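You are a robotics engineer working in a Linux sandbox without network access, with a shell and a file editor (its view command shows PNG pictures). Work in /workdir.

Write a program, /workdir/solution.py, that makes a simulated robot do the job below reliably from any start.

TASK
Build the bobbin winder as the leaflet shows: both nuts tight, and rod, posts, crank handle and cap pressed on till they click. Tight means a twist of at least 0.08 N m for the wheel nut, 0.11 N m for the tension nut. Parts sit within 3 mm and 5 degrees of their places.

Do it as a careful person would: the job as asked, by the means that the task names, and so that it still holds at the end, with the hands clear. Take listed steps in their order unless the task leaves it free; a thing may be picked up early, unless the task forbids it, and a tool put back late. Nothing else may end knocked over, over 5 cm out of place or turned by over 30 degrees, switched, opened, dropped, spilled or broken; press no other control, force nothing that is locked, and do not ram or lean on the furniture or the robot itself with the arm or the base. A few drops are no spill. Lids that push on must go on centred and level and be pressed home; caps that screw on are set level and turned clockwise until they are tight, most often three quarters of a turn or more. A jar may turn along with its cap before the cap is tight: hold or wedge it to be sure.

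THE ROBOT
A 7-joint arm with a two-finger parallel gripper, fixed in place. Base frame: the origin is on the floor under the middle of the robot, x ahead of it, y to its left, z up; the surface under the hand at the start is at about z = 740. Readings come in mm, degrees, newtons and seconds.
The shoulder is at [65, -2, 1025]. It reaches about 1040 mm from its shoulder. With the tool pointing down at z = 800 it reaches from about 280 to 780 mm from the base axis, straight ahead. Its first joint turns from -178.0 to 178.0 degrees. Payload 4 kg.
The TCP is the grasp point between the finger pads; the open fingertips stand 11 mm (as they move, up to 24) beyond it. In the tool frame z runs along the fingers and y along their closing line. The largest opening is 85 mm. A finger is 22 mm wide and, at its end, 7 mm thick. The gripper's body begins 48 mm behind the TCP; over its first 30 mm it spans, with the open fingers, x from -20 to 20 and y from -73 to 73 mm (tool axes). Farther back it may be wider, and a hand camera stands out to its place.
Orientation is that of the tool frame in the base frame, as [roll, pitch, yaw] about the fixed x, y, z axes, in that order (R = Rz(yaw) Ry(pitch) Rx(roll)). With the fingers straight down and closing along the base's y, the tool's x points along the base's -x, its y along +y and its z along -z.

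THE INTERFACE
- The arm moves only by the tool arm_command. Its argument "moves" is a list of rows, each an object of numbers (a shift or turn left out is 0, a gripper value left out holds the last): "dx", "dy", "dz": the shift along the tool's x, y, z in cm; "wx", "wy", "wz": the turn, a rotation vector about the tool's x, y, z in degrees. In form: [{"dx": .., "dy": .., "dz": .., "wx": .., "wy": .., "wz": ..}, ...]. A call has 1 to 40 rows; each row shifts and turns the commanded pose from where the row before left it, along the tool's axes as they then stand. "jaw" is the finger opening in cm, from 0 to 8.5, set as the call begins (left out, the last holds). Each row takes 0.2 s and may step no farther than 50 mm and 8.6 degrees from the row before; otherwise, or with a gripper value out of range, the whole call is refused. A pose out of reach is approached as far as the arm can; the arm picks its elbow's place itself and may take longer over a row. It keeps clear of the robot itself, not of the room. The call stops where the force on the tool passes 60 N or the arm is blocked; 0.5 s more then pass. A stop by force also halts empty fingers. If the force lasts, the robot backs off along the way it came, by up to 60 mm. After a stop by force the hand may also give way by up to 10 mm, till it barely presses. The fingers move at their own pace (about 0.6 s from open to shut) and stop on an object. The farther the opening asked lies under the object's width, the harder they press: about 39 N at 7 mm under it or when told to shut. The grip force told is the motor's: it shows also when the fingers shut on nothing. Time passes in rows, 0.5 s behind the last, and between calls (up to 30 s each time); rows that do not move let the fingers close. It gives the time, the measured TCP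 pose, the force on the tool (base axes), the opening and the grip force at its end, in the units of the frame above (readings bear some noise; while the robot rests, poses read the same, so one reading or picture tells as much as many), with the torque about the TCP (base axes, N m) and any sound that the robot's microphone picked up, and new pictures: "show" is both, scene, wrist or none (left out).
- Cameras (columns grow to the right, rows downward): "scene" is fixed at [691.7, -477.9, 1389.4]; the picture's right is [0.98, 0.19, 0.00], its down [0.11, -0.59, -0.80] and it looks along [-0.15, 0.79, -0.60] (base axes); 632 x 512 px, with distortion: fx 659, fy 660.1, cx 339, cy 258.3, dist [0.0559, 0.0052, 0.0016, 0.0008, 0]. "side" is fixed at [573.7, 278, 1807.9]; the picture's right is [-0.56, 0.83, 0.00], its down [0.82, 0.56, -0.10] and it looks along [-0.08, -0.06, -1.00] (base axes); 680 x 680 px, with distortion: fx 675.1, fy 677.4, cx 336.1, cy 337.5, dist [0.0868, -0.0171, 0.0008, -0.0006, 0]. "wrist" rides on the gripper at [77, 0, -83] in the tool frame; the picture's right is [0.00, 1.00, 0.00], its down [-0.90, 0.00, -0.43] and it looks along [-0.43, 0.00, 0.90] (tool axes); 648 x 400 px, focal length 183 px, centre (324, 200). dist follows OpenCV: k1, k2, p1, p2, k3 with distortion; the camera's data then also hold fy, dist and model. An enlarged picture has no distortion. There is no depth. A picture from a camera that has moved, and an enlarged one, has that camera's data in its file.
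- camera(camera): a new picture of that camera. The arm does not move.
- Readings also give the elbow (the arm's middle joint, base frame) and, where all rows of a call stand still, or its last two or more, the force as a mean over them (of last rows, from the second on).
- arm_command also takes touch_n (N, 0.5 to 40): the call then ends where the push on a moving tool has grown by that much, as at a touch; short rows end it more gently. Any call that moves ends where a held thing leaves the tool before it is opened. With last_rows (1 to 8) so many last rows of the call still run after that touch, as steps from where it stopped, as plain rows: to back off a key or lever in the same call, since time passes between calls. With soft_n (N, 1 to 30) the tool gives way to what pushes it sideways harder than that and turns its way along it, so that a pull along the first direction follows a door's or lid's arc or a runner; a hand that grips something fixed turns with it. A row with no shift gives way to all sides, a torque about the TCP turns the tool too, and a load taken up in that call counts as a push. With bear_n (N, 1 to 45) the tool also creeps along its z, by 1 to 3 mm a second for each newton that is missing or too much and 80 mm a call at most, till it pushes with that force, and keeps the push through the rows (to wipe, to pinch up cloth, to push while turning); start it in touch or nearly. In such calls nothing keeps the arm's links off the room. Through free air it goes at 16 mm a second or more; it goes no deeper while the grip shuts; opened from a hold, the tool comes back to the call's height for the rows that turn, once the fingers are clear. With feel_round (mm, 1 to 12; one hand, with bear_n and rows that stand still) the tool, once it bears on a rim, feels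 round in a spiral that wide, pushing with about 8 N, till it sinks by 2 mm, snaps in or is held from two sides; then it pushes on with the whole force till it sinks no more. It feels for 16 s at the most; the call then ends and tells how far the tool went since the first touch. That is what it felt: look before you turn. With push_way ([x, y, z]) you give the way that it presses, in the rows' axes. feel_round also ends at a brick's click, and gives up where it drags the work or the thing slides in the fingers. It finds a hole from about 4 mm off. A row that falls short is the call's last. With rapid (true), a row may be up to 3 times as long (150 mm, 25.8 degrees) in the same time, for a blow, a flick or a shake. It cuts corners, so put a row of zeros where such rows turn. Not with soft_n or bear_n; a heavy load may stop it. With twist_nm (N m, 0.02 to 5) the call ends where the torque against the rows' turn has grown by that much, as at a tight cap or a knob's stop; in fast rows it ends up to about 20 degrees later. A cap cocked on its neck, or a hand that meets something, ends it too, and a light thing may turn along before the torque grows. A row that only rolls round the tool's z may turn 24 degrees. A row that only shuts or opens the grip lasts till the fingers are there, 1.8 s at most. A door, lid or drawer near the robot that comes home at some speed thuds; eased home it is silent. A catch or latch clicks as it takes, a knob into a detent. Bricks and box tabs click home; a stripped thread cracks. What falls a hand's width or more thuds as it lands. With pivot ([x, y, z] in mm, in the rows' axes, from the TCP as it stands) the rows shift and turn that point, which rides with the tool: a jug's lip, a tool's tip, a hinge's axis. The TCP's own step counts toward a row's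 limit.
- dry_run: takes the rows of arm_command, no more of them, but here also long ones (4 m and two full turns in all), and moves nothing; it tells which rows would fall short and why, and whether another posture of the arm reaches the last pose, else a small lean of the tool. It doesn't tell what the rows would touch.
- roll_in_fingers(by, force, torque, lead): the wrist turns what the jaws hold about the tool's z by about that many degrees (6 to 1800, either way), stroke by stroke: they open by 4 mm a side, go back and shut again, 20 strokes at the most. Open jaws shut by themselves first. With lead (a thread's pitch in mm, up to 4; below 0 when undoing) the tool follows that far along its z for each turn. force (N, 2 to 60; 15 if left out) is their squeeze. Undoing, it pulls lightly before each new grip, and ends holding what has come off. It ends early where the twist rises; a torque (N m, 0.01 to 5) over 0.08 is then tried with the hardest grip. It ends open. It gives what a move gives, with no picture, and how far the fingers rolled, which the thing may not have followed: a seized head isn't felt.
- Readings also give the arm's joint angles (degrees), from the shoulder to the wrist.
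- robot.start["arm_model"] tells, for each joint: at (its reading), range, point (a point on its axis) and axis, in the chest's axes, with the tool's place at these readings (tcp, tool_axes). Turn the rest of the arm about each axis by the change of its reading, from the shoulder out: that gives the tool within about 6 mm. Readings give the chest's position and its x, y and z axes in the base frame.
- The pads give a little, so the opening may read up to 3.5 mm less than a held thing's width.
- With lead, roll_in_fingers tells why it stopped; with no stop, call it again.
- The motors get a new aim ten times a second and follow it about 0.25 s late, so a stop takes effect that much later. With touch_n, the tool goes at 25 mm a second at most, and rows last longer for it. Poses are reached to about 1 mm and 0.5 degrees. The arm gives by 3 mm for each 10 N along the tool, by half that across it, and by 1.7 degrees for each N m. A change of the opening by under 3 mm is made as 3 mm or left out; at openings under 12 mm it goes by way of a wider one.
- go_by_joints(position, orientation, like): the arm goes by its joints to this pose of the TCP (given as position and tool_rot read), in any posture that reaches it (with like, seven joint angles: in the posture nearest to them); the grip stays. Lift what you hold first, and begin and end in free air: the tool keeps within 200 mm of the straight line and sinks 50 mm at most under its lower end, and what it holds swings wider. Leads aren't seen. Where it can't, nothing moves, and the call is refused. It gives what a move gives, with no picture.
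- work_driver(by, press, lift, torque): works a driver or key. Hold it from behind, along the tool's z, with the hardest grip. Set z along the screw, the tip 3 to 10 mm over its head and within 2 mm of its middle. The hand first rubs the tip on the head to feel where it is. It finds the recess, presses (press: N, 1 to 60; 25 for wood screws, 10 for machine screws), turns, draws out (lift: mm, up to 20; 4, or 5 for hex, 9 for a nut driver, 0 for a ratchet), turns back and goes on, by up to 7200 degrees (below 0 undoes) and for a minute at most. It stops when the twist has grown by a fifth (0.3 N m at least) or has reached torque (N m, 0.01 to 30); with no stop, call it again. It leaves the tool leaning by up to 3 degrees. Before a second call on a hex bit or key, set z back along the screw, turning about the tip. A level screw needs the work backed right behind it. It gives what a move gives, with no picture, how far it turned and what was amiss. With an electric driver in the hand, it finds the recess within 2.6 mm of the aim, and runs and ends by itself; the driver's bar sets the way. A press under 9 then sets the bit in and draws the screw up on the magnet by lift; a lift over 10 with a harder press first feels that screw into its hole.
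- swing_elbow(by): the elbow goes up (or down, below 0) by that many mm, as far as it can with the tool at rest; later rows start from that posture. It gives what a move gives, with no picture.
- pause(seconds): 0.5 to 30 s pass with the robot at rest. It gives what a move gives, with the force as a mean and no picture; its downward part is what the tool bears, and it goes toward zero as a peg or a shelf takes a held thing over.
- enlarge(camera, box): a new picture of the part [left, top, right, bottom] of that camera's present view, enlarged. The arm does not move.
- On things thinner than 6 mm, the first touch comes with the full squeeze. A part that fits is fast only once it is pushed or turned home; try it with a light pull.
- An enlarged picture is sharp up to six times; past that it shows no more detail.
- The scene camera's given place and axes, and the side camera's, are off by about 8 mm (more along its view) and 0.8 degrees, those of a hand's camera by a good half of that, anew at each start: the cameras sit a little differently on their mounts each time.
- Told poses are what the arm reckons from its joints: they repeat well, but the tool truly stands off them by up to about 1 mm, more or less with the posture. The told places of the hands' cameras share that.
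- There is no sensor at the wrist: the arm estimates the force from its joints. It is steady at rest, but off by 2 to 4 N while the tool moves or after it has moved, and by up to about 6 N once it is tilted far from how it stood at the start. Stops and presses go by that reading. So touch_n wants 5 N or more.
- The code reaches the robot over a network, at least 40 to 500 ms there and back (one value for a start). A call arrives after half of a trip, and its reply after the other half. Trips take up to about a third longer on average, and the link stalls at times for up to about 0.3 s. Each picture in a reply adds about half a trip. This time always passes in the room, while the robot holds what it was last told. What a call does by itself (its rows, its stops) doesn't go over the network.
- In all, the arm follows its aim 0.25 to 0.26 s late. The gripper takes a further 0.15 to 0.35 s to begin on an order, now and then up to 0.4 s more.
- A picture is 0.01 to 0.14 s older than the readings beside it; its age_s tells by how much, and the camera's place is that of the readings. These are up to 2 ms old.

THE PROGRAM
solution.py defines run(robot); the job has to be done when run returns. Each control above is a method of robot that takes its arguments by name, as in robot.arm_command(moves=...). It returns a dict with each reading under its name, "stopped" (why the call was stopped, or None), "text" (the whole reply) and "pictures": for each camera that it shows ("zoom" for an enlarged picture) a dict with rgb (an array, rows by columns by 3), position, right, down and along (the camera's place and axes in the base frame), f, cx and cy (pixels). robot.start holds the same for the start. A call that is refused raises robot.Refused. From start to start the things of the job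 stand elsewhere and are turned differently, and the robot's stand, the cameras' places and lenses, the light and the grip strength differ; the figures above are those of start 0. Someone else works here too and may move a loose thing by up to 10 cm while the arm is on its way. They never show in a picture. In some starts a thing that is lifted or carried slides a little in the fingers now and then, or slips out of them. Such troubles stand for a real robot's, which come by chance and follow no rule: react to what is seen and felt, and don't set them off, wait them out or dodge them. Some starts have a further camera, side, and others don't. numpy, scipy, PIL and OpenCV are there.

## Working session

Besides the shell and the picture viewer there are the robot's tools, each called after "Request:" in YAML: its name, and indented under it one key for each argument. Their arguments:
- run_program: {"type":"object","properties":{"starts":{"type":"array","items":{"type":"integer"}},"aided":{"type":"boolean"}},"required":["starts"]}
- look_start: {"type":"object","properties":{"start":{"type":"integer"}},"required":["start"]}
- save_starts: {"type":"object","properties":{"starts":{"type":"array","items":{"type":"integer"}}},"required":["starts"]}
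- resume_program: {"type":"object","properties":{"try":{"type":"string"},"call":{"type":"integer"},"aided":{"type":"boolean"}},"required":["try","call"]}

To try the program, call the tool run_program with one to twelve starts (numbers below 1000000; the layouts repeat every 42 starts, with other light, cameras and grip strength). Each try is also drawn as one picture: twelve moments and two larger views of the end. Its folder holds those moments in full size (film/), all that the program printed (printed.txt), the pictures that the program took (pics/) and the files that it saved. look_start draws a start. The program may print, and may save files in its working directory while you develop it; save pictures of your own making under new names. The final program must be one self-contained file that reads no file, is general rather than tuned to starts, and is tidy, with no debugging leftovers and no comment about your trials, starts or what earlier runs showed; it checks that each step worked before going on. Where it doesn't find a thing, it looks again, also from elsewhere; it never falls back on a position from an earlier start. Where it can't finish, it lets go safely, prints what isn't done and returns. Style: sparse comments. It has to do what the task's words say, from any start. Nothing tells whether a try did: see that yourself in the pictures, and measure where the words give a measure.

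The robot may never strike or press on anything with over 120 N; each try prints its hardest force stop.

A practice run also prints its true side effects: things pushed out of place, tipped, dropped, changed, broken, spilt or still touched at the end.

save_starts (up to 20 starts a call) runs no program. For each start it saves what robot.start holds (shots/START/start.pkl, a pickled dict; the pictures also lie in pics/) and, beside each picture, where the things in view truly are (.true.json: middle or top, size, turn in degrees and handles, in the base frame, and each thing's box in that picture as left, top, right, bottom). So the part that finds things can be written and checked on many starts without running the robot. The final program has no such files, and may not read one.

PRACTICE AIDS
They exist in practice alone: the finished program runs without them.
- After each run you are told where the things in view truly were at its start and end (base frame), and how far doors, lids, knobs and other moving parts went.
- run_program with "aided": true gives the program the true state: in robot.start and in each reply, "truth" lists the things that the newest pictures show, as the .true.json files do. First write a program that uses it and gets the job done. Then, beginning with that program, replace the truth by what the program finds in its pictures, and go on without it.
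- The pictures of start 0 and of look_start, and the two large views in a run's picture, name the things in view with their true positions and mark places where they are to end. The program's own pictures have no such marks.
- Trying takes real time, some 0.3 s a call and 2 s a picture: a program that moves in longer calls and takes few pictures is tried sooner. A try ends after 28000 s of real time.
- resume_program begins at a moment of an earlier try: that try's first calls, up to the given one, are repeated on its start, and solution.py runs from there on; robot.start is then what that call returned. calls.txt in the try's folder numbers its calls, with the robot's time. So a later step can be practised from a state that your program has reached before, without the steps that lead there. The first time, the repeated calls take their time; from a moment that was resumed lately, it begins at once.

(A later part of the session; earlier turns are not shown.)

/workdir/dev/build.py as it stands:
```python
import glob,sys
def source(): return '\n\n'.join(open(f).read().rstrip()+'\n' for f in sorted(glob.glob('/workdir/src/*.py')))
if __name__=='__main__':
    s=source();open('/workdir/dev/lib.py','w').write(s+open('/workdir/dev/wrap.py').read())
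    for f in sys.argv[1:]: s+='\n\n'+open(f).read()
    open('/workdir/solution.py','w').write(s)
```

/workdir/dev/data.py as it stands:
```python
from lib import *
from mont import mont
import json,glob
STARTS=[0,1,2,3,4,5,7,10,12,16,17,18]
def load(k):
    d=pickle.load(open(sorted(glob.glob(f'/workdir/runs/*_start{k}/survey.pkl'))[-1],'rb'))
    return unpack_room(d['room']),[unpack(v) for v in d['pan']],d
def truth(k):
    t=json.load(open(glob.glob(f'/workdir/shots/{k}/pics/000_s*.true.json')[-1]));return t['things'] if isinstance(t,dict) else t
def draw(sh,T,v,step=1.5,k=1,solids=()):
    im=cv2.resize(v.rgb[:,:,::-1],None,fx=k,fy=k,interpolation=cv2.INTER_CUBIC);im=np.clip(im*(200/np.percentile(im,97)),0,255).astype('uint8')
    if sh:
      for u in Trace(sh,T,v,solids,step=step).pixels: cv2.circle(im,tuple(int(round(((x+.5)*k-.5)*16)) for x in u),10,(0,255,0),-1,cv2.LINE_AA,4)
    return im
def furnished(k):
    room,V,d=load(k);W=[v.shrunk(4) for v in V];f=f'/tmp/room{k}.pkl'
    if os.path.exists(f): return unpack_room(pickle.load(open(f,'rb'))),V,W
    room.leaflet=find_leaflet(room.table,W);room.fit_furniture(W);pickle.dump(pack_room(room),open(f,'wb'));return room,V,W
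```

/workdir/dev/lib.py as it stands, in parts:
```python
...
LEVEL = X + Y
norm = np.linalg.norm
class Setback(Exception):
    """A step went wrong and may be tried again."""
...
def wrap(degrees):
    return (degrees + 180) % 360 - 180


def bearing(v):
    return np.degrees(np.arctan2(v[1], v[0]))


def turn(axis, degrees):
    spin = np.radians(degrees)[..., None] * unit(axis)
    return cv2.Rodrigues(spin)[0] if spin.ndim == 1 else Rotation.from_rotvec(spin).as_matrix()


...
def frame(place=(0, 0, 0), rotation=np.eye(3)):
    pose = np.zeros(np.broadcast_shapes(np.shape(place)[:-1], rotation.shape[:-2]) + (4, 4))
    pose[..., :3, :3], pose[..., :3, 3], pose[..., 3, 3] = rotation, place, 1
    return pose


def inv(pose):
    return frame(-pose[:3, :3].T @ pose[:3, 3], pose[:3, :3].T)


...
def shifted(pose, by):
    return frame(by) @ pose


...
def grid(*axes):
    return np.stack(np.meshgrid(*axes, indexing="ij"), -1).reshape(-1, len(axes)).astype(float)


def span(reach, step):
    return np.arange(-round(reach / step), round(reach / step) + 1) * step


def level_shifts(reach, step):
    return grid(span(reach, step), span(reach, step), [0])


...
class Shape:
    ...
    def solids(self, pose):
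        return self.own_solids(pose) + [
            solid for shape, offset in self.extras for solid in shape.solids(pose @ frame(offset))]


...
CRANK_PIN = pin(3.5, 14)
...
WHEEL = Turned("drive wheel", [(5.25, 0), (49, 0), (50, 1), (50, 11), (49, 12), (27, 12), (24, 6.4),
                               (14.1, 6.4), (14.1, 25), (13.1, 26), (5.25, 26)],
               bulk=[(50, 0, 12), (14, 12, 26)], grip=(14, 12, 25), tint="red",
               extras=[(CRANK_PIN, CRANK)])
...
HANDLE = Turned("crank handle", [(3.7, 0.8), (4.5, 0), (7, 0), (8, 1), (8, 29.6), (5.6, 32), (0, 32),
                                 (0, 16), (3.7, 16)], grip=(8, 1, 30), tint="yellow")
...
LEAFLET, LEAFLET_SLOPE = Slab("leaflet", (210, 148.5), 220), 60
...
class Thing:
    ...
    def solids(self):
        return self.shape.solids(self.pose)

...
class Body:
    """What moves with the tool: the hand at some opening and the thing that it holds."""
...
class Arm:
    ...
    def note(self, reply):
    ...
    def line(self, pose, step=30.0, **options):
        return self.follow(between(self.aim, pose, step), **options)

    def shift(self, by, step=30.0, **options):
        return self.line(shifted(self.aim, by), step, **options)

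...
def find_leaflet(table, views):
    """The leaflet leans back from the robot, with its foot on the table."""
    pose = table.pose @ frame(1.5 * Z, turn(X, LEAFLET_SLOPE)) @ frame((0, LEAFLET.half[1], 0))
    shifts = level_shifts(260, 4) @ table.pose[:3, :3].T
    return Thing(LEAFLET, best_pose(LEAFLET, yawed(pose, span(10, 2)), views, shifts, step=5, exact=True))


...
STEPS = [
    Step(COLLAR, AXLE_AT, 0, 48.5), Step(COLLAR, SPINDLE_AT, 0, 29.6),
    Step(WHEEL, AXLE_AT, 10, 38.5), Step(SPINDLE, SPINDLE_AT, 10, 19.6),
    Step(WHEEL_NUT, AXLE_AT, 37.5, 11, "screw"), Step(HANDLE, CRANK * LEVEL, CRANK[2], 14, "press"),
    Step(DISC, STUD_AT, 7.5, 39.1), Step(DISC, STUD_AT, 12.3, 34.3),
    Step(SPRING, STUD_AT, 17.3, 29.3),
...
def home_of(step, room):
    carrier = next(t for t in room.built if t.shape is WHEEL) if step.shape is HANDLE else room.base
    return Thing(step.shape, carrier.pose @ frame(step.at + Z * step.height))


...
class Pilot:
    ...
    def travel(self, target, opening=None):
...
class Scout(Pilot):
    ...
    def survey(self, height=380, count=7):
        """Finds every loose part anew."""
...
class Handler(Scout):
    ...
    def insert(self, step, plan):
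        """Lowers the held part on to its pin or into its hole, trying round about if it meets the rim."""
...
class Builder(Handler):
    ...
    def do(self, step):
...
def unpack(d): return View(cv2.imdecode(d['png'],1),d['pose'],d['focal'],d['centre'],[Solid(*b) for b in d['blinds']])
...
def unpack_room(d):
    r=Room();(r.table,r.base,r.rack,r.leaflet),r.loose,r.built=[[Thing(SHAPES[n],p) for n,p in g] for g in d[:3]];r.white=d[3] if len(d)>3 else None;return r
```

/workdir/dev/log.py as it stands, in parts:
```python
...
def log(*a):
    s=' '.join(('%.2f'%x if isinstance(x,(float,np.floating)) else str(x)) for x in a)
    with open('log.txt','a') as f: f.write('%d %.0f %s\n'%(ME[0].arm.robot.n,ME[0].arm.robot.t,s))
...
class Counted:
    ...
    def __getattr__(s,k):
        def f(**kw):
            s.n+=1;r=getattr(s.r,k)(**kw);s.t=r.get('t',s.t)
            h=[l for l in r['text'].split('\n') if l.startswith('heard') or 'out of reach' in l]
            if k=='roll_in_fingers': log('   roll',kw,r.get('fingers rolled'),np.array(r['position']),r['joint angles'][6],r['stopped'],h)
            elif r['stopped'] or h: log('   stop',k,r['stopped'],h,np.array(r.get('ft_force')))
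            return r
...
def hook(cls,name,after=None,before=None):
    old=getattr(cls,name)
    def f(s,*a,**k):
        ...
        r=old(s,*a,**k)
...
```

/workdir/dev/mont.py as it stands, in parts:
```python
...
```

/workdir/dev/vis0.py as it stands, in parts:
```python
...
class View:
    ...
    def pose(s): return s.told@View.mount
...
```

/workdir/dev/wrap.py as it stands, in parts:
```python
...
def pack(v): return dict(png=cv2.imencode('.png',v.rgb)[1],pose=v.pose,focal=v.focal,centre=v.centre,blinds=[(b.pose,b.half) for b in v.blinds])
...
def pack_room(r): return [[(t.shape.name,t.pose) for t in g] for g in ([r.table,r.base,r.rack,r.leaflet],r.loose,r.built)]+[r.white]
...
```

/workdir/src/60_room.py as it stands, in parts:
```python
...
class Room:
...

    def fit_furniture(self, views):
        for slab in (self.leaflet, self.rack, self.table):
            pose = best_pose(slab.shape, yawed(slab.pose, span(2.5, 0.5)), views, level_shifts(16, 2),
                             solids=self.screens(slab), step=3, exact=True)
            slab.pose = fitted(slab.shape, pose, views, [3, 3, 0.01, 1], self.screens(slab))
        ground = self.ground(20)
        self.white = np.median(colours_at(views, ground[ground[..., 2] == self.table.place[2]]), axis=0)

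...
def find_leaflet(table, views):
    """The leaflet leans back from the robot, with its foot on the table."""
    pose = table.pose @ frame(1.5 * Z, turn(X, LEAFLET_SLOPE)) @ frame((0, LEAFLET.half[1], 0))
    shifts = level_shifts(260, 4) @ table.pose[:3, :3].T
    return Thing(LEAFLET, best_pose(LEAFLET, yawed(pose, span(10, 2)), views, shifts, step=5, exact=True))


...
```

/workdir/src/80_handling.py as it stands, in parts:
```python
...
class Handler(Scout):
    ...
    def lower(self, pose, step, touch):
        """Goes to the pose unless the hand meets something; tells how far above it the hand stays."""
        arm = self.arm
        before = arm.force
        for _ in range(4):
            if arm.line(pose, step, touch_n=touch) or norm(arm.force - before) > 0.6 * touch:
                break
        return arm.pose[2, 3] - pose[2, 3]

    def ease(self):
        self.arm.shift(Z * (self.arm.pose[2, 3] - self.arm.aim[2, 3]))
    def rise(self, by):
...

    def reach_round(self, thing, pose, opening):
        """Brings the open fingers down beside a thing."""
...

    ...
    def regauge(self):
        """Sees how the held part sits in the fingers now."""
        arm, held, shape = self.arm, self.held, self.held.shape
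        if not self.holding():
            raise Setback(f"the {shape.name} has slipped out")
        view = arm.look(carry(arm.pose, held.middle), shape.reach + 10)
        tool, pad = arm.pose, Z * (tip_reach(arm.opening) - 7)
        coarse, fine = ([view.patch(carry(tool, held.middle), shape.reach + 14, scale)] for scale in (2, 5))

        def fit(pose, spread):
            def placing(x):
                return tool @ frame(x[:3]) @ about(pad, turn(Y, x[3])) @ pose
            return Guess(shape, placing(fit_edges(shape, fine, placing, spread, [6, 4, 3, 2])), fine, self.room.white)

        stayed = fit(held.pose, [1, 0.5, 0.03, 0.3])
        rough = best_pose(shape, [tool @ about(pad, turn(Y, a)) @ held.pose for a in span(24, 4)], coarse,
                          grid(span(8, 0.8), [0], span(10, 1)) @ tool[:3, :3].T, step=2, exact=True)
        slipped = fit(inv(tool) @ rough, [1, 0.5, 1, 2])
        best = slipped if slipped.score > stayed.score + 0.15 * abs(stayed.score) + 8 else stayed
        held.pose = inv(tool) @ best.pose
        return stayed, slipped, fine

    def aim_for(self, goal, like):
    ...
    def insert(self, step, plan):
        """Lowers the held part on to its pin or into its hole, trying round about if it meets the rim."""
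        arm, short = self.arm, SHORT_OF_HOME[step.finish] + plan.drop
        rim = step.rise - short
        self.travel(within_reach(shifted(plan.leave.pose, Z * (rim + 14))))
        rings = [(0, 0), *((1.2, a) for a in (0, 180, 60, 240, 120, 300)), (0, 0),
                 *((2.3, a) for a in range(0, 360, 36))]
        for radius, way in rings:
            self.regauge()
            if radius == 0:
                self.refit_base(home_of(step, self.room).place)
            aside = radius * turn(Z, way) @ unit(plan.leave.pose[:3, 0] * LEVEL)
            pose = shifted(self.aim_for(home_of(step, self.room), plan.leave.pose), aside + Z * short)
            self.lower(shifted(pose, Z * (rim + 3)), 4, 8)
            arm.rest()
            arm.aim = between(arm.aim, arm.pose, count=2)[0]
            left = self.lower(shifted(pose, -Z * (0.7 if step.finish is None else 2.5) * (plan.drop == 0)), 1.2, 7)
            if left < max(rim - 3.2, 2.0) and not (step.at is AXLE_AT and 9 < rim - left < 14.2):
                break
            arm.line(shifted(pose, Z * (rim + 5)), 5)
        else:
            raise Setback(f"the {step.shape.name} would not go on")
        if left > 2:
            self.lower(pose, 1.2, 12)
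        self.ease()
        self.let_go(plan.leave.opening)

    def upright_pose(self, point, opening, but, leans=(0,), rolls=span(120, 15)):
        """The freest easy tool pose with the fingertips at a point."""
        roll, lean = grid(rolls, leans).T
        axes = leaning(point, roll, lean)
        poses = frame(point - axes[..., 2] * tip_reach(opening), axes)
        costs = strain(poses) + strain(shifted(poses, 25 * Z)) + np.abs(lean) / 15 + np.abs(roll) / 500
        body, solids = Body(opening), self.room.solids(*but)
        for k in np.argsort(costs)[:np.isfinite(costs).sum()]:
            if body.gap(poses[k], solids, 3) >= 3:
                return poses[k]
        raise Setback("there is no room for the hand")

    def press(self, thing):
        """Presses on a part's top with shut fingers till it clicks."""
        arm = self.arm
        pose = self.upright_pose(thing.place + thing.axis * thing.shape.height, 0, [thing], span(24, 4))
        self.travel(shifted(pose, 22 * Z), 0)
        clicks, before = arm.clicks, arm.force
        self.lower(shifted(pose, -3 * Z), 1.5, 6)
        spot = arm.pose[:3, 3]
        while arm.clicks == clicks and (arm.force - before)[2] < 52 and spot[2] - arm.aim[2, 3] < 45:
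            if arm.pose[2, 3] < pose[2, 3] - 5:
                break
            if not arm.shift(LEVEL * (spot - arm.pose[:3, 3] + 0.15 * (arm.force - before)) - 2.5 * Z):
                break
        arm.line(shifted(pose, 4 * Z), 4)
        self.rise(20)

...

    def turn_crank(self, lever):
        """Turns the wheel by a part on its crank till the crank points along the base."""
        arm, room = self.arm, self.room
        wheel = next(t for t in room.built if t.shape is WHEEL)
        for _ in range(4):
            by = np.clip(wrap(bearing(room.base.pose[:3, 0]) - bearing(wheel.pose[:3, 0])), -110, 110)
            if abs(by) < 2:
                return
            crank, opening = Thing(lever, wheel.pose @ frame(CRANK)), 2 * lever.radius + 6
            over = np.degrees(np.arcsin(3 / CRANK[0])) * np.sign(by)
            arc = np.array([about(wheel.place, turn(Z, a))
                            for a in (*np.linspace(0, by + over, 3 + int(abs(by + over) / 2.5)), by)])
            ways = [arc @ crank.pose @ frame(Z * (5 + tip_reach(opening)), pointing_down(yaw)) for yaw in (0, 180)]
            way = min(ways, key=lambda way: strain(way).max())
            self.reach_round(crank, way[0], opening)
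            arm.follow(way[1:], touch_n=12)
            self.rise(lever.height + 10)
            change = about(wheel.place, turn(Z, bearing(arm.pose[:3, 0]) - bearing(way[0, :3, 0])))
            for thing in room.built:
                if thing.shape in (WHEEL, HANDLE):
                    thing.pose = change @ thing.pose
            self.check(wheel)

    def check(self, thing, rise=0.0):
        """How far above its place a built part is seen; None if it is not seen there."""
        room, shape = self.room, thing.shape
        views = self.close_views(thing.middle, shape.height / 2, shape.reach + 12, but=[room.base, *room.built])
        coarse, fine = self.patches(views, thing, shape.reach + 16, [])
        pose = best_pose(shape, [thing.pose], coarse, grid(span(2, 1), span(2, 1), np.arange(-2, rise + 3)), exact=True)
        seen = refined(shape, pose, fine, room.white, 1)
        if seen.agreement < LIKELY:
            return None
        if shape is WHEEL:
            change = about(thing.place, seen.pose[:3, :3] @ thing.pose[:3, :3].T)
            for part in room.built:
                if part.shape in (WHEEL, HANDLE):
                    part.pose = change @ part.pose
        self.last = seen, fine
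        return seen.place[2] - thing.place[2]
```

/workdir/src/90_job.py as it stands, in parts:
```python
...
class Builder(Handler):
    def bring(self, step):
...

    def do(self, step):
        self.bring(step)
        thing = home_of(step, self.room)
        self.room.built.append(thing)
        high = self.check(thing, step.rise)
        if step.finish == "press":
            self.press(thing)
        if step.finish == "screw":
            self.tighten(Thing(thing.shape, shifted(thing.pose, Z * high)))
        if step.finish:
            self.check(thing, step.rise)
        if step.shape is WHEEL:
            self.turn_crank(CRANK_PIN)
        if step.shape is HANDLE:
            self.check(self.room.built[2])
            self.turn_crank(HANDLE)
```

Request:
run_program:
  starts: [0]
  aided: true

```text
start 0: the program ran to its end; ended at 360 s after 291 calls; force stops 0; side effects: none; picture: runs/023_start0/film.png
truly, at the start (base frame, mm): winder base middle [506.0, 265.0, 775.0], turned -44.0 degrees; brass collar middle [433.0, 618.0, 745.0], turned -44.0 degrees; brass collar middle [261.0, 555.0, 745.0], turned -46.0 degrees; drive wheel middle [676.0, 40.0, 753.0], turned 147.0 degrees; tyred spindle middle [672.0, 332.0, 764.0], turned -86.0 degrees; tension disc middle [250.0, 371.0, 766.0], turned -45.0 degrees; tension disc middle [291.0, 330.0, 766.0], turned -45.0 degrees; tension spring middle [480.0, 605.0, 748.0], turned 87.0 degrees; spool seat middle [815.0, 108.0, 744.0], turned 121.0 degrees; large spool middle [465.0, 104.0, 769.0], turned 38.0 degrees; metal bobbin middle [552.0, 455.0, 745.0], turned -151.0 degrees; metal bobbin middle [401.0, 223.0, 745.0], turned 117.0 degrees; metal bobbin middle [501.0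, 513.0, 745.0], turned -55.0 degrees; wheel nut middle [221.0, 514.0, 746.0], turned 57.0 degrees; crank handle middle [843.0, 28.0, 748.0], turned 40.0 degrees; tension nut middle [167.0, 379.0, 746.0], turned -67.0 degrees
truly, at the end (base frame, mm): winder base middle [506.0, 265.0, 775.0], turned -44.0 degrees; brass collar middle [577.0, 206.0, 767.0], turned -97.0 degrees; brass collar middle [533.0, 249.0, 767.0], turned -97.0 degrees; drive wheel middle [577.0, 206.0, 785.0], turned -46.0 degrees; tyred spindle middle [672.0, 332.0, 764.0], turned -86.0 degrees; tension disc middle [250.0, 371.0, 766.0], turned -45.0 degrees; tension disc middle [291.0, 330.0, 766.0], turned -45.0 degrees; tension spring middle [480.0, 605.0, 748.0], turned 87.0 degrees; spool seat middle [815.0, 108.0, 744.0], turned 121.0 degrees; large spool middle [465.0, 104.0, 769.0], turned 38.0 degrees; metal bobbin middle [552.0, 455.0, 745.0], turned -151.0 degrees; metal bobbin middle [401.0, 223.0, 745.0], turned 117.0 degrees; metal bobbin middle [501.0, 513.0, 745.0], turned -55.0 degrees; wheel nut middle [221.0, 514.0, 746.0], turned 57.0 degrees; crank handle middle [843.0, 28.0, 748.0], turned 40.0 degrees; tension nut middle [167.0, 379.0, 746.0], turned -67.0 degrees
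Traceback (most recent call last):
  File "solution.py", line 1817, in run
    for st in STEPS: s.do(st)
                     ~~~~^^^^
  File "solution.py", line 1780, in f
    r=old(s,*a,**k)
  File "solution.py", line 1726, in do
    self.bring(step)
    ~~~~~~~~~~^^^^^^
  File "solution.py", line 1711, in bring
    raise Setback(f"no {shape.name} is to be seen")
<run_path>.Setback: no tyred spindle is to be seen
```

```bash
cd /workdir/runs/023_start0 && cat log.txt | cut -c1-220 && ls | head -50 && cat printed.txt | tail -3
```

```text
170 170 survey missing ['tyred spindle', 'white post', 'metal bobbin', 'metal bobbin'] [('crank handle', 90)] cpu 29.75
170 170 STEP 0 brass collar cpu 29.75
177 179  inspect brass collar [432. 618. 746.] moved [-0.36 -0.11  0.5 ] tilt 0 a 0.61
177 179   plan 1.49 tilts 12 12 w 21.00 32.00 32.00 drop 0 held [-4.54  0.   26.26] q [ 63.  67.   0.  46.  10.  60. -52.] [ 27.  46.   0.  91.  16.  38. -70.]
179 185   lower (3, 9) [ 0.3  -0.15 -0.11] F [0.2 0.1 1.4]
181 188   took 19.60 19.60 38.80
186 194   held [-0.07  0.    0.01] 0.1deg s48 a0.51 | [-5.79  0.04  5.06] -19.7deg s36 a0.39 
188 194   base [0.36 0.19 0.03] z 762.73
189 196   lower (4, 8) [-0.62 -0.15 -0.47] F [0.4 0.5 0.9]
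192 208   lower (1.2, 7) [ 0.48 -0.25  0.63] F [-4.8  0.3  4. ]
201 219  check brass collar 0.43 [ 0.41 -0.44  0.43] a 0.49
201 219 STEP 1 brass collar cpu 30.45
209 230  inspect brass collar [260. 555. 746.] moved [ 0.21 -0.73  0.12] tilt 0 a 0.58
209 230   plan 0.79 tilts 0 0 w 21.00 32.00 32.00 drop 0 held [ 2.    0.   25.15] q [ 70.  54.   0.  74.  -0.  52. -55.] [ 28.  47.   0.  87.  -0.  46. -58.]
211 234   lower (3, 9) [ 0.53  0.51 -0.72] F [ 0.  -0.4  0.5]
213 237   took 19.60 19.60 38.70
218 243   held [-0.48  0.04  0.  ] -0.2deg s51 a0.54 | [-0.23  0.01 -0.38] -0.9deg s52 a0.54 
220 243   base [-0.14 -0.37  0.05] z 762.78
221 245   lower (4, 8) [-0.29  0.13  0.39] F [-0.9  0.1  0. ]
223 252   lower (1.2, 7) [-0.29  0.13  0.49] F [-0.4  0.8  0.2]
232 264  check brass collar -0.04 [ 0.26 -0.01 -0.04] a 0.52
232 264 STEP 2 drive wheel cpu 30.99
240 274  inspect drive wheel [676.  41. 754.] moved [ 0.64 -0.21  0.44] tilt 0 a 0.52
240 274   plan 0.56 tilts 0 0 w 28 39.00 39.00 drop 0 held [ 0.    0.   37.68] q [  4.  57.   0.  66.  -0.  58. -44.] [ 22.  47.   0.  81.  -0.  52. -51.]
242 278   lower (3, 9) [-0.68  0.15 -0.72] F [-0.7  0.1  1.7]
244 281   took 27.60 27.60 38.50
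248 286   held [ 0.28  0.04 -0.03] 0.1deg s193 a0.46 | [ 0.34  0.03 -0.32] 0.1deg s200 a0.47 
250 286   base [-0.56  1.04  0.01] z 762.79
251 288   lower (4, 8) [ 0.09 -0.42 -0.52] F [ 0.  -0.5  0.7]
253 297   lower (1.2, 7) [ 0.19 -0.62  0.58] F [ 0.4 -0.9  5.4]
262 308  check drive wheel 0.26 [ 0.27 -0.76  0.26] a 0.52 yaw -157.47
266 315   lower (3, 9) [ 0.03 -0.11  0.55] F [1.3 1.9 0.8]
277 336  check drive wheel 0.05 [ 1.09 -0.72  0.05] a 0.46 yaw -49.30
281 344   lower (3, 9) [0.34 0.09 0.35] F [0.8 0.3 0.2]
291 359  check drive wheel 0.32 [ 1.03 -0.3   0.32] a 0.48 yaw -1.46
291 359 STEP 3 tyred spindle cpu 33.29
291 359 Traceback (most recent call last):
  File "solution.py", line 1817, in run
    for st in STEPS: s.do(st)
                     ~~~~^^^^
  File "solution.py", line 1780, in f
    r=old(s,*a,**k)
  File "solution.py", line 1726, in do
    self.bring(step)
    ~~~~~~~~~~^^^^^^
  File "solution.py", line 1711, in bring
    raise Setback(f"no {shape.name} is to be seen")
<run_path>.Setback: no tyred spindle is to be seen

calls.txt
d0177_see.jpg
d0186_held.jpg
d0201_check.jpg
d0209_see.jpg
d0218_held.jpg
d0232_check.jpg
d0240_see.jpg
d0248_held.jpg
d0262_check.jpg
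d0277_check.jpg
d0291_check.jpg
film
film.png
log.txt
pics
printed.txt
solution.py
state00.pkl
state01.pkl
state02.pkl
state03.pkl
    raise Setback(f"no {shape.name} is to be seen")
<run_path>.Setback: no tyred spindle is to be seen
```

View /workdir/runs/023_start0/film.png

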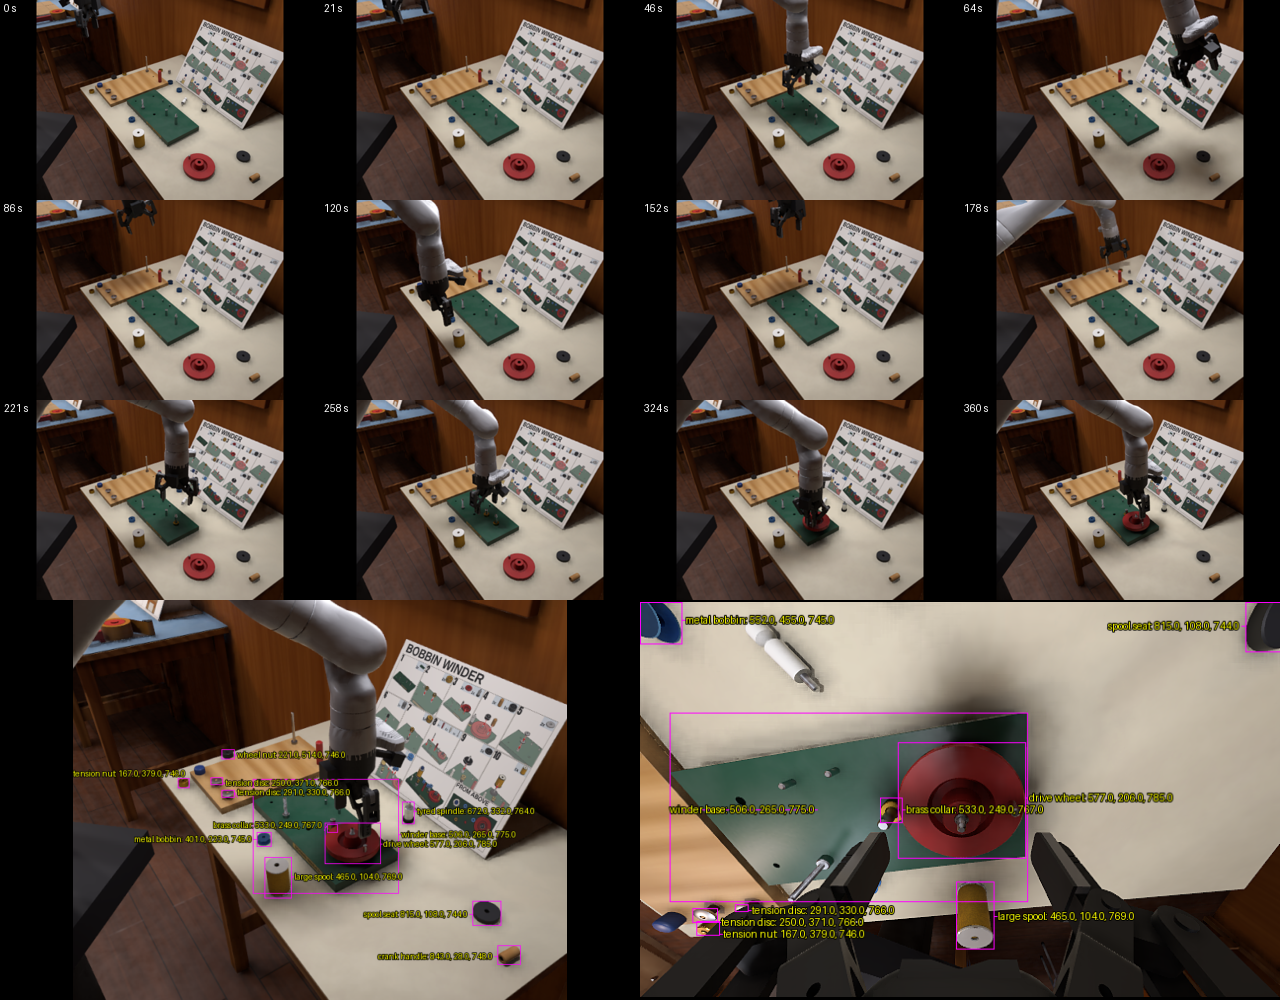

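```bash
cd /workdir && cat dev/x1.py; ls runs/023_start0/pics | wc -l; ls runs/023_start0/pics | sed -n '1,6p;100,104p'; du -sh runs; df -h /workdir | tail -1; sed -n '30,60p' runs/023_start0/calls.txt | cut -c1-150
```

```text
_fm=Scout.fit_mount;CAL=[]
def fm(s,v,*a):
    r=_fm(s,v,*a);CAL.append(v);s.q=r;return r
Scout.fit_mount=fm
def run(robot):
    s=Scout(robot);s.find_layout();q=s.q;s.calibrate();a=s.arm
    F=[a.look(carry(a.pose,(0,y,0)),20) for y in (-45,45)]
    V=s.panoramas(s.room.ground(30).reshape(-1,3)+8*Z,7,380)
    print('%.2f %.2f'%(q,s.q),a.mount[:3,3],s.room.base.place,'%.1f'%bearing(s.room.base.pose[:3,0]),'cpu %.0f'%time.process_time())
    pickle.dump(dict(room=pack_room(s.room),mount=a.mount,pan=[pack(v) for v in V],cal=[pack(v) for v in CAL[-1]],wide=[pack(v) for v in CAL[-3]],over=[pack(v) for v in CAL[0]],fing=[pack(v) for v in F]),open('survey.pkl','wb'))
270
000_scene.json
000_scene.png
000_side.json
000_side.png
000_wrist.json
000_wrist.png
086_zoom.png
087_zoom.json
087_zoom.png
088_zoom.json
088_zoom.png
1.3G	runs
/dev/vda        252G  2.8G   79G   4% /
30 41.9 s enlarge
31 44.3 s arm_command
32 45.6 s pause
33 45.7 s camera
34 45.8 s enlarge
35 45.9 s enlarge
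36 48.3 s arm_command
37 49.7 s pause
38 49.8 s camera
39 49.9 s enlarge
40 50.0 s enlarge
41 51.7 s arm_command
42 53.3 s arm_command
43 59.2 s go_by_joints
44 62.2 s arm_command
45 63.6 s pause
46 63.6 s camera
47 63.8 s enlarge
48 63.9 s enlarge
49 64.0 s enlarge
50 64.1 s enlarge
51 64.2 s enlarge
52 64.3 s enlarge
53 64.5 s enlarge
54 64.6 s enlarge
55 64.7 s enlarge
56 64.8 s enlarge
57 69.2 s arm_command
58 70.6 s pause
59 70.6 s camera
60 70.8 s enlarge
```

```bash
cd /workdir/dev && export OMP_NUM_THREADS=1 && cat > /tmp/a.py <<'E'
import sys;sys.path.insert(0,'/workdir/dev')
from data import *
d=pickle.load(open('/workdir/runs/023_start0/state00.pkl','rb'));r=unpack_room(d['room'])
def f(r): 
    L=inv(r.table.pose)@r.leaflet.pose;return L[:3,3],round(bearing(L[:3,0]),1)
print(f(r),r.table.place)
for k in STARTS:
    r0=unpack_room(pickle.load(open(f'/tmp/room{k}.pkl','rb')));room,V,d=load(k)
    O=[unpack(v) for v in d['over']];room.leaflet=find_leaflet(room.table,O)
    print(k,f(r0),f(room),r0.table.place,round(bearing(r0.table.pose[:3,1])))
E
python3 /tmp/a.py
```

```text
(array([ -2.57,  42.39, 129.41]), np.float64(0.5)) [600.08 318.98 740.69]
0 (array([  2.22, 174.97, 130.1 ]), np.float64(-0.3)) (array([ -4.  , 182.25, 130.1 ]), np.float64(-0.0)) [600.27 319.3  739.89] 45
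1 (array([ 18.58, 170.77, 130.11]), np.float64(0.4)) (array([ 16.  , 170.25, 130.1 ]), np.float64(-2.0)) [ 317.14 -459.3   740.23] -45
2 (array([ -0.29, 174.96, 130.1 ]), np.float64(0.1)) (array([ 16.  , 194.25, 130.1 ]), np.float64(4.0)) [672.   319.11 739.34] 45
3 (array([  0.09, 170.19, 130.1 ]), np.float64(0.2)) (array([  8.  , 182.25, 130.1 ]), np.float64(2.0)) [549.87 -99.37 739.8 ] 0
4 (array([  0.12, 174.88, 130.11]), np.float64(0.1)) (array([  8.  , 190.25, 130.1 ]), np.float64(2.0)) [600.24 317.37 739.54] 45
5 (array([ -8.93, 151.01, 130.11]), np.float64(0.4)) (array([-12.  , 166.25, 130.1 ]), np.float64(0.0)) [565.6  282.79 739.92] 45
7 (array([ 18.65, 174.08, 130.11]), np.float64(-0.3)) (array([ 16.  , 170.25, 130.1 ]), np.float64(-2.0)) [530.51 317.32 739.24] 45
10 (array([ -0.01, 174.92, 130.1 ]), np.float64(0.3)) (array([ 12.  , 174.25, 130.1 ]), np.float64(0.0)) [566.01 282.28 738.66] 45
12 (array([-24.19, 173.6 , 130.1 ]), np.float64(-0.2)) (array([-28.  , 186.25, 130.1 ]), np.float64(2.0)) [ 499.12 -199.39  740.09] 0
16 (array([  1.09, 170.17, 130.1 ]), np.float64(-0.1)) (array([ -4.  , 190.25, 130.1 ]), np.float64(2.0)) [566.   282.98 739.87] 45
17 (array([ 35.45, 173.88, 130.1 ]), np.float64(1.6)) (array([ 36.  , 174.25, 130.1 ]), np.float64(0.0)) [ 549.57 -250.98  739.92] 0
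18 (array([ 30.88, 176.58, 130.1 ]), np.float64(0.4)) (array([ 44.  , 190.25, 130.1 ]), np.float64(2.0)) [499.69 -98.91 740.17] 0
```

```bash
cd /workdir && python3 - <<'E'
import re
p='src/60_room.py';s=open(p).read()
s=s.replace('''    """The leaflet leans back from the robot, with its foot on the table."""
    pose = table.pose @ frame(1.5 * Z, turn(X, LEAFLET_SLOPE)) @ frame((0, LEAFLET.half[1], 0))
    shifts = level_shifts(260, 4) @ table.pose[:3, :3].T
''','''    """The leaflet stands on the table's far half and leans back."""
    pose = table.pose @ frame(1.5 * Z, turn(X, LEAFLET_SLOPE)) @ frame((0, LEAFLET.half[1], 0))
    shifts = grid(span(160, 4), np.arange(40, 150, 4), [0]) @ table.pose[:3, :3].T
''')
s=s.replace('''    def fit_furniture(self, views):
''','''    def fit_furniture(self, views):
        self.leaflet = find_leaflet(self.table, views)
''')
open(p,'w').write(s)
E
cat >> dev/log.py <<'E'
def pan(s,r,b,*a):
    if DUMP: pickle.dump(dict(room=pack_room(s.room),mount=s.arm.mount,pan=[pack(v) for v in r]),open('survey%d.pkl'%s.arm.robot.n,'wb'))
DUMP=True
hook(Scout,'panoramas',pan)
def resumed(robot,path):
    d=pickle.load(open('/workdir/runs/'+path,'rb'));robot=Counted(robot,d['n']);robot.start=robot.arm_command(moves=[{}],show='wrist')
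    s=ME[0]=Builder(robot);s.room=unpack_room(d['room']);s.arm.mount=d['mount'];s.arm.aim=d['aim'];return s,d['k']
E
cat > dev/x3.py <<'E'
def run(robot):
    s,k=resumed(robot,'023_start0/state03.pkl')
    try:
        s.room.leaflet.pose=shifted(s.room.leaflet.pose,132*s.room.table.pose[:3,1]);s.survey()
        for st in STEPS[k:]: s.do(st)
    except Exception: log(traceback.format_exc());print(traceback.format_exc()[-300:])
E
python3 dev/build.py dev/wrap.py dev/log.py dev/x3.py
```

```text
(no output)
```

Request:
resume_program:
  try: "023_start0"
  call: 291
  aided: true

```text
start 0: the program ran to its end; ended at 669 s after 296 calls; force stops 0; side effects: bw wheel nut is still touched; picture: runs/024_start0/film.png
truly, at the start (base frame, mm): winder base middle [506.0, 265.0, 775.0], turned -44.0 degrees; brass collar middle [433.0, 618.0, 745.0], turned -44.0 degrees; brass collar middle [261.0, 555.0, 745.0], turned -46.0 degrees; drive wheel middle [676.0, 40.0, 753.0], turned 147.0 degrees; tyred spindle middle [672.0, 332.0, 764.0], turned -86.0 degrees; tension disc middle [250.0, 371.0, 766.0], turned -45.0 degrees; tension disc middle [291.0, 330.0, 766.0], turned -45.0 degrees; tension spring middle [480.0, 605.0, 748.0], turned 87.0 degrees; spool seat middle [815.0, 108.0, 744.0], turned 121.0 degrees; large spool middle [465.0, 104.0, 769.0], turned 38.0 degrees; metal bobbin middle [552.0, 455.0, 745.0], turned -151.0 degrees; metal bobbin middle [401.0, 223.0, 745.0], turned 117.0 degrees; metal bobbin middle [501.0, 513.0, 745.0], turned -55.0 degrees; wheel nut middle [221.0, 514.0, 746.0], turned 57.0 degrees; crank handle middle [843.0, 28.0, 748.0], turned 40.0 degrees; tension nut middle [167.0, 379.0, 746.0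], turned -67.0 degrees
truly, at the end (base frame, mm): winder base middle [505.0, 264.0, 775.0], turned -45.0 degrees; brass collar middle [577.0, 205.0, 767.0], turned -97.0 degrees; brass collar middle [533.0, 249.0, 767.0], turned -97.0 degrees; drive wheel middle [577.0, 205.0, 785.0], turned -46.0 degrees; tyred spindle middle [533.0, 249.0, 796.0], turned -132.0 degrees; tension disc middle [250.0, 371.0, 766.0], turned -45.0 degrees; tension disc middle [291.0, 330.0, 766.0], turned -45.0 degrees; tension spring middle [480.0, 605.0, 748.0], turned 87.0 degrees; spool seat middle [815.0, 108.0, 744.0], turned 121.0 degrees; large spool middle [465.0, 104.0, 769.0], turned 38.0 degrees; metal bobbin middle [552.0, 455.0, 745.0], turned -151.0 degrees; metal bobbin middle [401.0, 223.0, 745.0], turned 117.0 degrees; metal bobbin middle [501.0, 513.0, 745.0], turned -55.0 degrees; wheel nut middle [578.0, 204.0, 821.0], turned -97.0 degrees; crank handle middle [843.0, 28.0, 748.0], turned 40.0 degrees; tension nut middle [167.0, 379.0, 746.0], turned -67.0 degrees
f.bring(step)
    ~~~~~~~~~~^^^^^^
  File "solution.py", line 1721, in bring
    return self.insert(step, plan)
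           ~~~~~~~~~~~^^^^^^^^^^^^
  File "solution.py", line 1611, in insert
    raise Setback(f"the {step.shape.name} would not go on")
<run_path>.Setback: the wheel nut would not go on
```

```bash
cd /workdir/runs/024_start0 && head -42 log.txt | cut -c1-200; ls *.pkl
```

```text
388 398 survey missing [] [('crank handle', 90), ('white post', 90)] cpu 18.61
388 398 STEP 3 tyred spindle cpu 18.61
398 430  inspect tyred spindle [672. 332. 765.] moved [ 0.47  0.31 -0.02] tilt 0 a 0.34
398 430   plan 0.23 tilts 0 0 w 18 29.00 29.00 drop 0 held [ 0.    0.   38.89] q [ 29.  69.   0.  36.  -0.  74. -13.] [ 28.  44.   0.  86.  -0.  50. -57.]
400 436   lower (3, 9) [0.42 0.31 1.  ] F [ 0.2 -0.3  1.1]
402 438   took 17.60 17.60 39.10
407 443   held [-0.69  0.09 -0.  ] -0.4deg s16 a0.26 | [-1.09  0.09  0.64] -0.6deg s16 a0.26 
409 443   base [ 0.66 -0.75 -0.05] z 762.74
410 445   lower (4, 8) [-0.14  0.12 -0.34] F [-1.1 -0.1 -0.2]
412 451   lower (1.2, 7) [-0.24  0.32  0.06] F [-3.   0.1  1.6]
421 462  check tyred spindle 0.02 [0.24 0.15 0.02] a 0.46
421 462 STEP 4 wheel nut cpu 19.47
429 472  inspect wheel nut [221. 514. 747.] moved [-0.26 -1.1  -0.3 ] tilt 0 a 0.61
429 472   plan 0.49 tilts 0 0 w 26.00 37.00 37.00 drop 0 held [ 0.    0.   24.89] q [73. 49.  0. 86. -0. 44. 40.] [ 22.  45.   0.  80.  -0.  55. -51.]
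431 477   lower (3, 9) [-0.06 -0.23 -0.45] F [-0.3  0.5 -0.5]
433 480   took 25.60 25.60 38.90
438 488   held [ 0.04 -0.02 -0.  ] 0.1deg s44 a0.47 | [ 0.11 -0.02 -0.1 ] 0.2deg s44 a0.47 
440 488   base [ 0.1   0.35 -0.09] z 762.65
441 489   lower (4, 8) [ 0.11 -0.31  0.01] F [0.4 1.7 0.1]
443 493   lower (1.2, 7) [ 0.31 -0.41  2.61] F [-2.1 -2.2  6.1]
446 495   held [-0.16  0.01  0.  ] 0.0deg s42 a0.47 | [-0.26  0.01  0.12] -0.1deg s42 a0.47 
447 496   lower (4, 8) [ 0.41  0.56 -0.09] F [-0.3  0.1  0.4]
449 500    stop arm_command stopped in row 7: the force on the tool changed by as much as was asked; the commanded pose now lies on the row's line, as far along as the tool got [] [0.1 1.2 1.8]
450 502    stop arm_command stopped in row 6: the force on the tool changed by as much as was asked; the commanded pose now lies on the row's line, as far along as the tool got [] [-0.3  0.7  1.2]
451 503    stop arm_command stopped in row 5: the force on the tool changed by as much as was asked; the commanded pose now lies on the row's line, as far along as the tool got [] [-0.2  0.8  1.2]
452 505    stop arm_command stopped in row 6: the force on the tool changed by as much as was asked; the commanded pose now lies on the row's line, as far along as the tool got [] [-0.2  0.8  1.1]
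452 505   lower (1.2, 7) [-0.19  0.26  7.11] F [-0.2 -0.5  0.7]
455 507   held [ 0.02 -0.01 -0.  ] -0.1deg s44 a0.48 | [-0.06 -0.01  0.1 ] -0.3deg s44 a0.48 
456 508   lower (4, 8) [-0.45 -0.05 -0.39] F [ 1.9 -1.5  0.6]
458 512    stop arm_command stopped in row 7: the force on the tool changed by as much as was asked; the commanded pose now lies on the row's line, as far along as the tool got [] [1.8 0.8 0.9]
459 513   lower (1.2, 7) [ 0.35 -0.05  3.01] F [-1.3  0.3  5.9]
462 516   held [0.97 0.02 0.  ] 0.1deg s41 a0.48 | [0.88 0.02 0.14] 0.1deg s41 a0.48 
463 516   lower (4, 8) [ 0.28  0.75 -0.49] F [-0.3 -0.3  0.4]
465 520    stop arm_command stopped in row 7: the force on the tool changed by as much as was asked; the commanded pose now lies on the row's line, as far along as the tool got [] [0.9 0.3 1.1]
466 521    stop arm_command stopped in row 5: the force on the tool changed by as much as was asked; the commanded pose now lies on the row's line, as far along as the tool got [] [ 0.7 -0.1  1. ]
467 523    stop arm_command stopped in row 5: the force on the tool changed by as much as was asked; the commanded pose now lies on the row's line, as far along as the tool got [] [ 0.7 -0.1  0.8]
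468 525    stop arm_command stopped in row 5: the force on the tool changed by as much as was asked; the commanded pose now lies on the row's line, as far along as the tool got [] [ 0.6 -0.4  0.4]
468 525   lower (1.2, 7) [0.18 0.45 7.81] F [ 0.3 -0.3  0. ]
471 527   held [ 0. -0. -0.] 0.0deg s37 a0.45 | [-0.1   0.    0.14] -0.0deg s37 a0.45 
472 528   lower (4, 8) [-0.15 -0.43  0.01] F [0.6 0.4 0.6]
474 531    stop arm_command stopped in row 8: the force on the tool changed by as much as was asked; the commanded pose now lies on the row's line, as far along as the tool got [] [1.7 0.5 0.6]
475 532   lower (1.2, 7) [0.75 0.27 2.91] F [0.5 0.3 5.6]
state03.pkl
state04.pkl
survey388.pkl
```

```bash
cd /workdir && python3 - <<'E'
p='src/80_handling.py';s=open(p).read()
s=s.replace('''        before = arm.force
        for _ in range(4):
            if arm.line(pose, step, touch_n=touch) or norm(arm.force - before) > 0.6 * touch:
                break
''','''        before = arm.force
        for _ in range(4):
            start = arm.pose
            if (arm.line(pose, step, touch_n=touch) or norm(arm.force - before) > 0.6 * touch
                    or norm((arm.pose - start)[:3, 3]) < 1):
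                break
''')
s=s.replace('''            left = self.lower(shifted(pose, -Z * (0.7 if step.finish is None else 2.5) * (plan.drop == 0)), 1.2, 7)
''','''            self.lower(shifted(pose, -Z * (0.7 if step.finish is None else 2.5) * (plan.drop == 0)), 1.2, 7)
            left = arm.pose[2, 3] - pose[2, 3]
''')
open(p,'w').write(s)
p='dev/log.py';s=open(p).read()
s=s.replace("log('   stop',k,r['stopped'],h,","log('   stop',k,(r['stopped'] or '')[:64].replace('the force on the tool changed by as much as wa','touch'),h,")
open(p,'w').write(s)
E
cat > dev/res.sh <<'E'
#!/bin/bash
# res.sh RUN K [extra python]: builds a resume program and prints the call number
cd /workdir
cat > dev/x3.py <<F
def run(robot):
    s,k=resumed(robot,'$1/state$2.pkl')
    try:
        $3
        for st in STEPS[k:]: s.do(st)
    except Exception: log(traceback.format_exc());print(traceback.format_exc()[-200:])
F
python3 dev/build.py dev/wrap.py dev/log.py dev/x3.py
python3 -c "import pickle;print(pickle.load(open('runs/$1/state$2.pkl','rb'))['n'])"
E
chmod +x dev/res.sh; dev/res.sh 024_start0 04
```

```text
421
```

Request:
resume_program:
  try: "024_start0"
  call: 421
  aided: true

```text
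start 0: the program ran to its end; ended at 507 s after 33 calls; force stops 0; side effects: none; picture: runs/025_start0/film.png
truly, at the start (base frame, mm): winder base middle [506.0, 265.0, 775.0], turned -44.0 degrees; brass collar middle [433.0, 618.0, 745.0], turned -44.0 degrees; brass collar middle [261.0, 555.0, 745.0], turned -46.0 degrees; drive wheel middle [676.0, 40.0, 753.0], turned 147.0 degrees; tyred spindle middle [672.0, 332.0, 764.0], turned -86.0 degrees; tension disc middle [250.0, 371.0, 766.0], turned -45.0 degrees; tension disc middle [291.0, 330.0, 766.0], turned -45.0 degrees; tension spring middle [480.0, 605.0, 748.0], turned 87.0 degrees; spool seat middle [815.0, 108.0, 744.0], turned 121.0 degrees; large spool middle [465.0, 104.0, 769.0], turned 38.0 degrees; metal bobbin middle [552.0, 455.0, 745.0], turned -151.0 degrees; metal bobbin middle [401.0, 223.0, 745.0], turned 117.0 degrees; metal bobbin middle [501.0, 513.0, 745.0], turned -55.0 degrees; wheel nut middle [221.0, 514.0, 746.0], turned 57.0 degrees; crank handle middle [843.0, 28.0, 748.0], turned 40.0 degrees; tension nut middle [167.0, 379.0, 746.0], turned -67.0 degrees
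truly, at the end (base frame, mm): winder base middle [506.0, 265.0, 775.0], turned -44.0 degrees; brass collar middle [533.0, 249.0, 767.0], turned -97.0 degrees; drive wheel middle [577.0, 206.0, 785.0], turned -46.0 degrees; tyred spindle middle [533.0, 249.0, 796.0], turned -131.0 degrees; tension disc middle [250.0, 371.0, 766.0], turned -45.0 degrees; tension disc middle [291.0, 330.0, 766.0], turned -45.0 degrees; tension spring middle [480.0, 605.0, 748.0], turned 87.0 degrees; spool seat middle [815.0, 108.0, 744.0], turned 121.0 degrees; large spool middle [465.0, 104.0, 769.0], turned 38.0 degrees; metal bobbin middle [552.0, 455.0, 745.0], turned -151.0 degrees; metal bobbin middle [401.0, 223.0, 745.0], turned 117.0 degrees; metal bobbin middle [501.0, 513.0, 745.0], turned -55.0 degrees; wheel nut middle [577.0, 206.0, 812.0], turned -86.0 degrees; crank handle middle [843.0, 28.0, 748.0], turned 40.0 degrees; tension nut middle [167.0, 379.0, 746.0], turned -67.0 degrees; spool rod middle [373.0, 576.0, 792.0], turned -45.0 degrees
ing.place + 3.5 * Z, width, [thing], rolls=[-45])
  File "solution.py", line 1630, in upright_pose
    raise Setback("there is no room for the hand")
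<run_path>.Setback: there is no room for the hand
```

```bash
cd /workdir && python3 - <<'E'
p='src/80_handling.py';s=open(p).read()
a=s.index('    def press(self, thing):');b=s.index('    def turn_crank')
s=s[:a]+'''    def press(self, thing, high, force):
        """Presses on a part's top, astride any pin, till it clicks or bears the force; tells if it did."""
        arm, shape = self.arm, thing.shape
        bore = shape.profile[:, 0].min()
        opening = min(2 * bore + 3, 2 * shape.radius - 5) if bore else 0
        top = thing.place + Z * (shape.height + high)
        pose = self.upright_pose(top, opening, thing, span(24, 4))
        self.travel(shifted(pose, 22 * Z), opening)
        clicks, before = arm.clicks, arm.force
        self.lower(shifted(pose, -(high + 3) * Z), 1.5, 6)
        spot = arm.pose[:3, 3]

        def done():
            return arm.clicks > clicks or (arm.force - before)[2] > force

        while not done() and spot[2] - arm.aim[2, 3] < 45 and arm.pose[2, 3] > pose[2, 3] - high - 5:
            if not arm.shift(LEVEL * (spot - arm.pose[:3, 3] + 0.15 * (arm.force - before)) - 2.5 * Z):
                break
        pressed = done()
        arm.line(shifted(pose, 4 * Z), 4)
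        self.rise(20)
        return pressed

    def tighten(self, thing, high):
        """Rolls a nut down its thread; tells whether it stopped hard."""
        arm, width = self.arm, 2 * thing.shape.radius
        nut = Thing(thing.shape, shifted(thing.pose, Z * high))
        self.reach_round(nut, self.upright_pose(nut.place + 3.5 * Z, width, thing, rolls=[-45]), width + 9)
        rolled, tight = 0.0, False
        while not tight and rolled < 3600:
            for by, torque in ((900, 0.2), (90, 0.3)):
                reply = arm.note(arm.robot.roll_in_fingers(by=by, lead=1, torque=torque))
                rolled += max(reply["fingers rolled"], 100)
                if "twist" not in (arm.stopped or ""):
                    break
                tight = True
        arm.aim = arm.pose
        self.rise(25)
        return tight

'''+s[b:]
s=s.replace("body, solids = Body(opening), self.room.solids(*but)","body, solids = Body(opening), self.room.solids(but, self.room.base)")
s=s.replace("        self.last = seen, fine\n","").replace("        return stayed, slipped, fine\n","")
open(p,'w').write(s)
p='src/90_job.py';s=open(p).read()
a=s.index('    def do(self')
s=s[:a]+'''    def do(self, step):
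        room, clicks = self.room, self.arm.clicks
        self.bring(step)
        thing = home_of(step, room)
        room.built.append(thing)
        firm = step.finish is None or step.finish == "press" and self.arm.clicks > clicks
        for _ in range(4):
            high = self.check(thing, step.rise)
            if high is None:
                raise Setback(f"the {step.shape.name} is not at its place")
            if firm and high < 2:
                break
            if step.finish == "screw":
                firm = self.tighten(thing, high)
            else:
                firm = self.press(thing, high, 52 if step.finish else 10) or firm
        else:
            raise Setback(f"the {step.shape.name} would not go home")
        if step.shape is WHEEL:
            self.turn_crank(CRANK_PIN)
        if step.shape is HANDLE:
            self.check(self.room.built[2])
            self.turn_crank(HANDLE)
'''
open(p,'w').write(s)
E
dev/res.sh 024_start0 04
```

```text
421
```

Request:
resume_program:
  try: "024_start0"
  call: 421
  aided: true

```text
start 0: the program ran to its end; ended at 728 s after 54 calls; force stops 0; side effects: none; picture: runs/026_start0/film.png
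truly, at the start (base frame, mm): winder base middle [506.0, 265.0, 775.0], turned -44.0 degrees; brass collar middle [433.0, 618.0, 745.0], turned -44.0 degrees; brass collar middle [261.0, 555.0, 745.0], turned -46.0 degrees; drive wheel middle [676.0, 40.0, 753.0], turned 147.0 degrees; tyred spindle middle [672.0, 332.0, 764.0], turned -86.0 degrees; tension disc middle [250.0, 371.0, 766.0], turned -45.0 degrees; tension disc middle [291.0, 330.0, 766.0], turned -45.0 degrees; tension spring middle [480.0, 605.0, 748.0], turned 87.0 degrees; spool seat middle [815.0, 108.0, 744.0], turned 121.0 degrees; large spool middle [465.0, 104.0, 769.0], turned 38.0 degrees; metal bobbin middle [552.0, 455.0, 745.0], turned -151.0 degrees; metal bobbin middle [401.0, 223.0, 745.0], turned 117.0 degrees; metal bobbin middle [501.0, 513.0, 745.0], turned -55.0 degrees; wheel nut middle [221.0, 514.0, 746.0], turned 57.0 degrees; crank handle middle [843.0, 28.0, 748.0], turned 40.0 degrees; tension nut middle [167.0, 379.0, 746.0], turned -67.0 degrees
truly, at the end (base frame, mm): winder base middle [506.0, 265.0, 775.0], turned -44.0 degrees; drive wheel middle [577.0, 206.0, 785.0], turned -46.0 degrees; tyred spindle middle [533.0, 249.0, 796.0], turned -131.0 degrees; tension disc middle [250.0, 371.0, 766.0], turned -45.0 degrees; tension disc middle [291.0, 330.0, 766.0], turned -45.0 degrees; tension spring middle [480.0, 605.0, 748.0], turned 87.0 degrees; spool seat middle [815.0, 108.0, 744.0], turned 121.0 degrees; large spool middle [465.0, 104.0, 769.0], turned 38.0 degrees; metal bobbin middle [552.0, 455.0, 745.0], turned -151.0 degrees; metal bobbin middle [401.0, 223.0, 745.0], turned 117.0 degrees; metal bobbin middle [501.0, 513.0, 745.0], turned -55.0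 degrees; wheel nut middle [577.0, 206.0, 806.0], turned -87.0 degrees; crank handle middle [843.0, 28.0, 748.0], turned 40.0 degrees; tension nut middle [167.0, 379.0, 746.0], turned -67.0 degrees; spool rod middle [373.0, 576.0, 792.0], turned -45.0 degrees; thread guide middle [585.0, 370.0, 747.0], turned -104.0 degrees
es or shape is CAP))
                           ~~~~~~~~~~~~~~~~~~~~~~~~^~~~~~~~~~~~~~~~~~~~~~~~~~~~~~~~~~~~~~~~~~~~~~~~~~~~~~~~~~~~
TypeError: can't multiply sequence by non-int of type 'numpy.bool'
```

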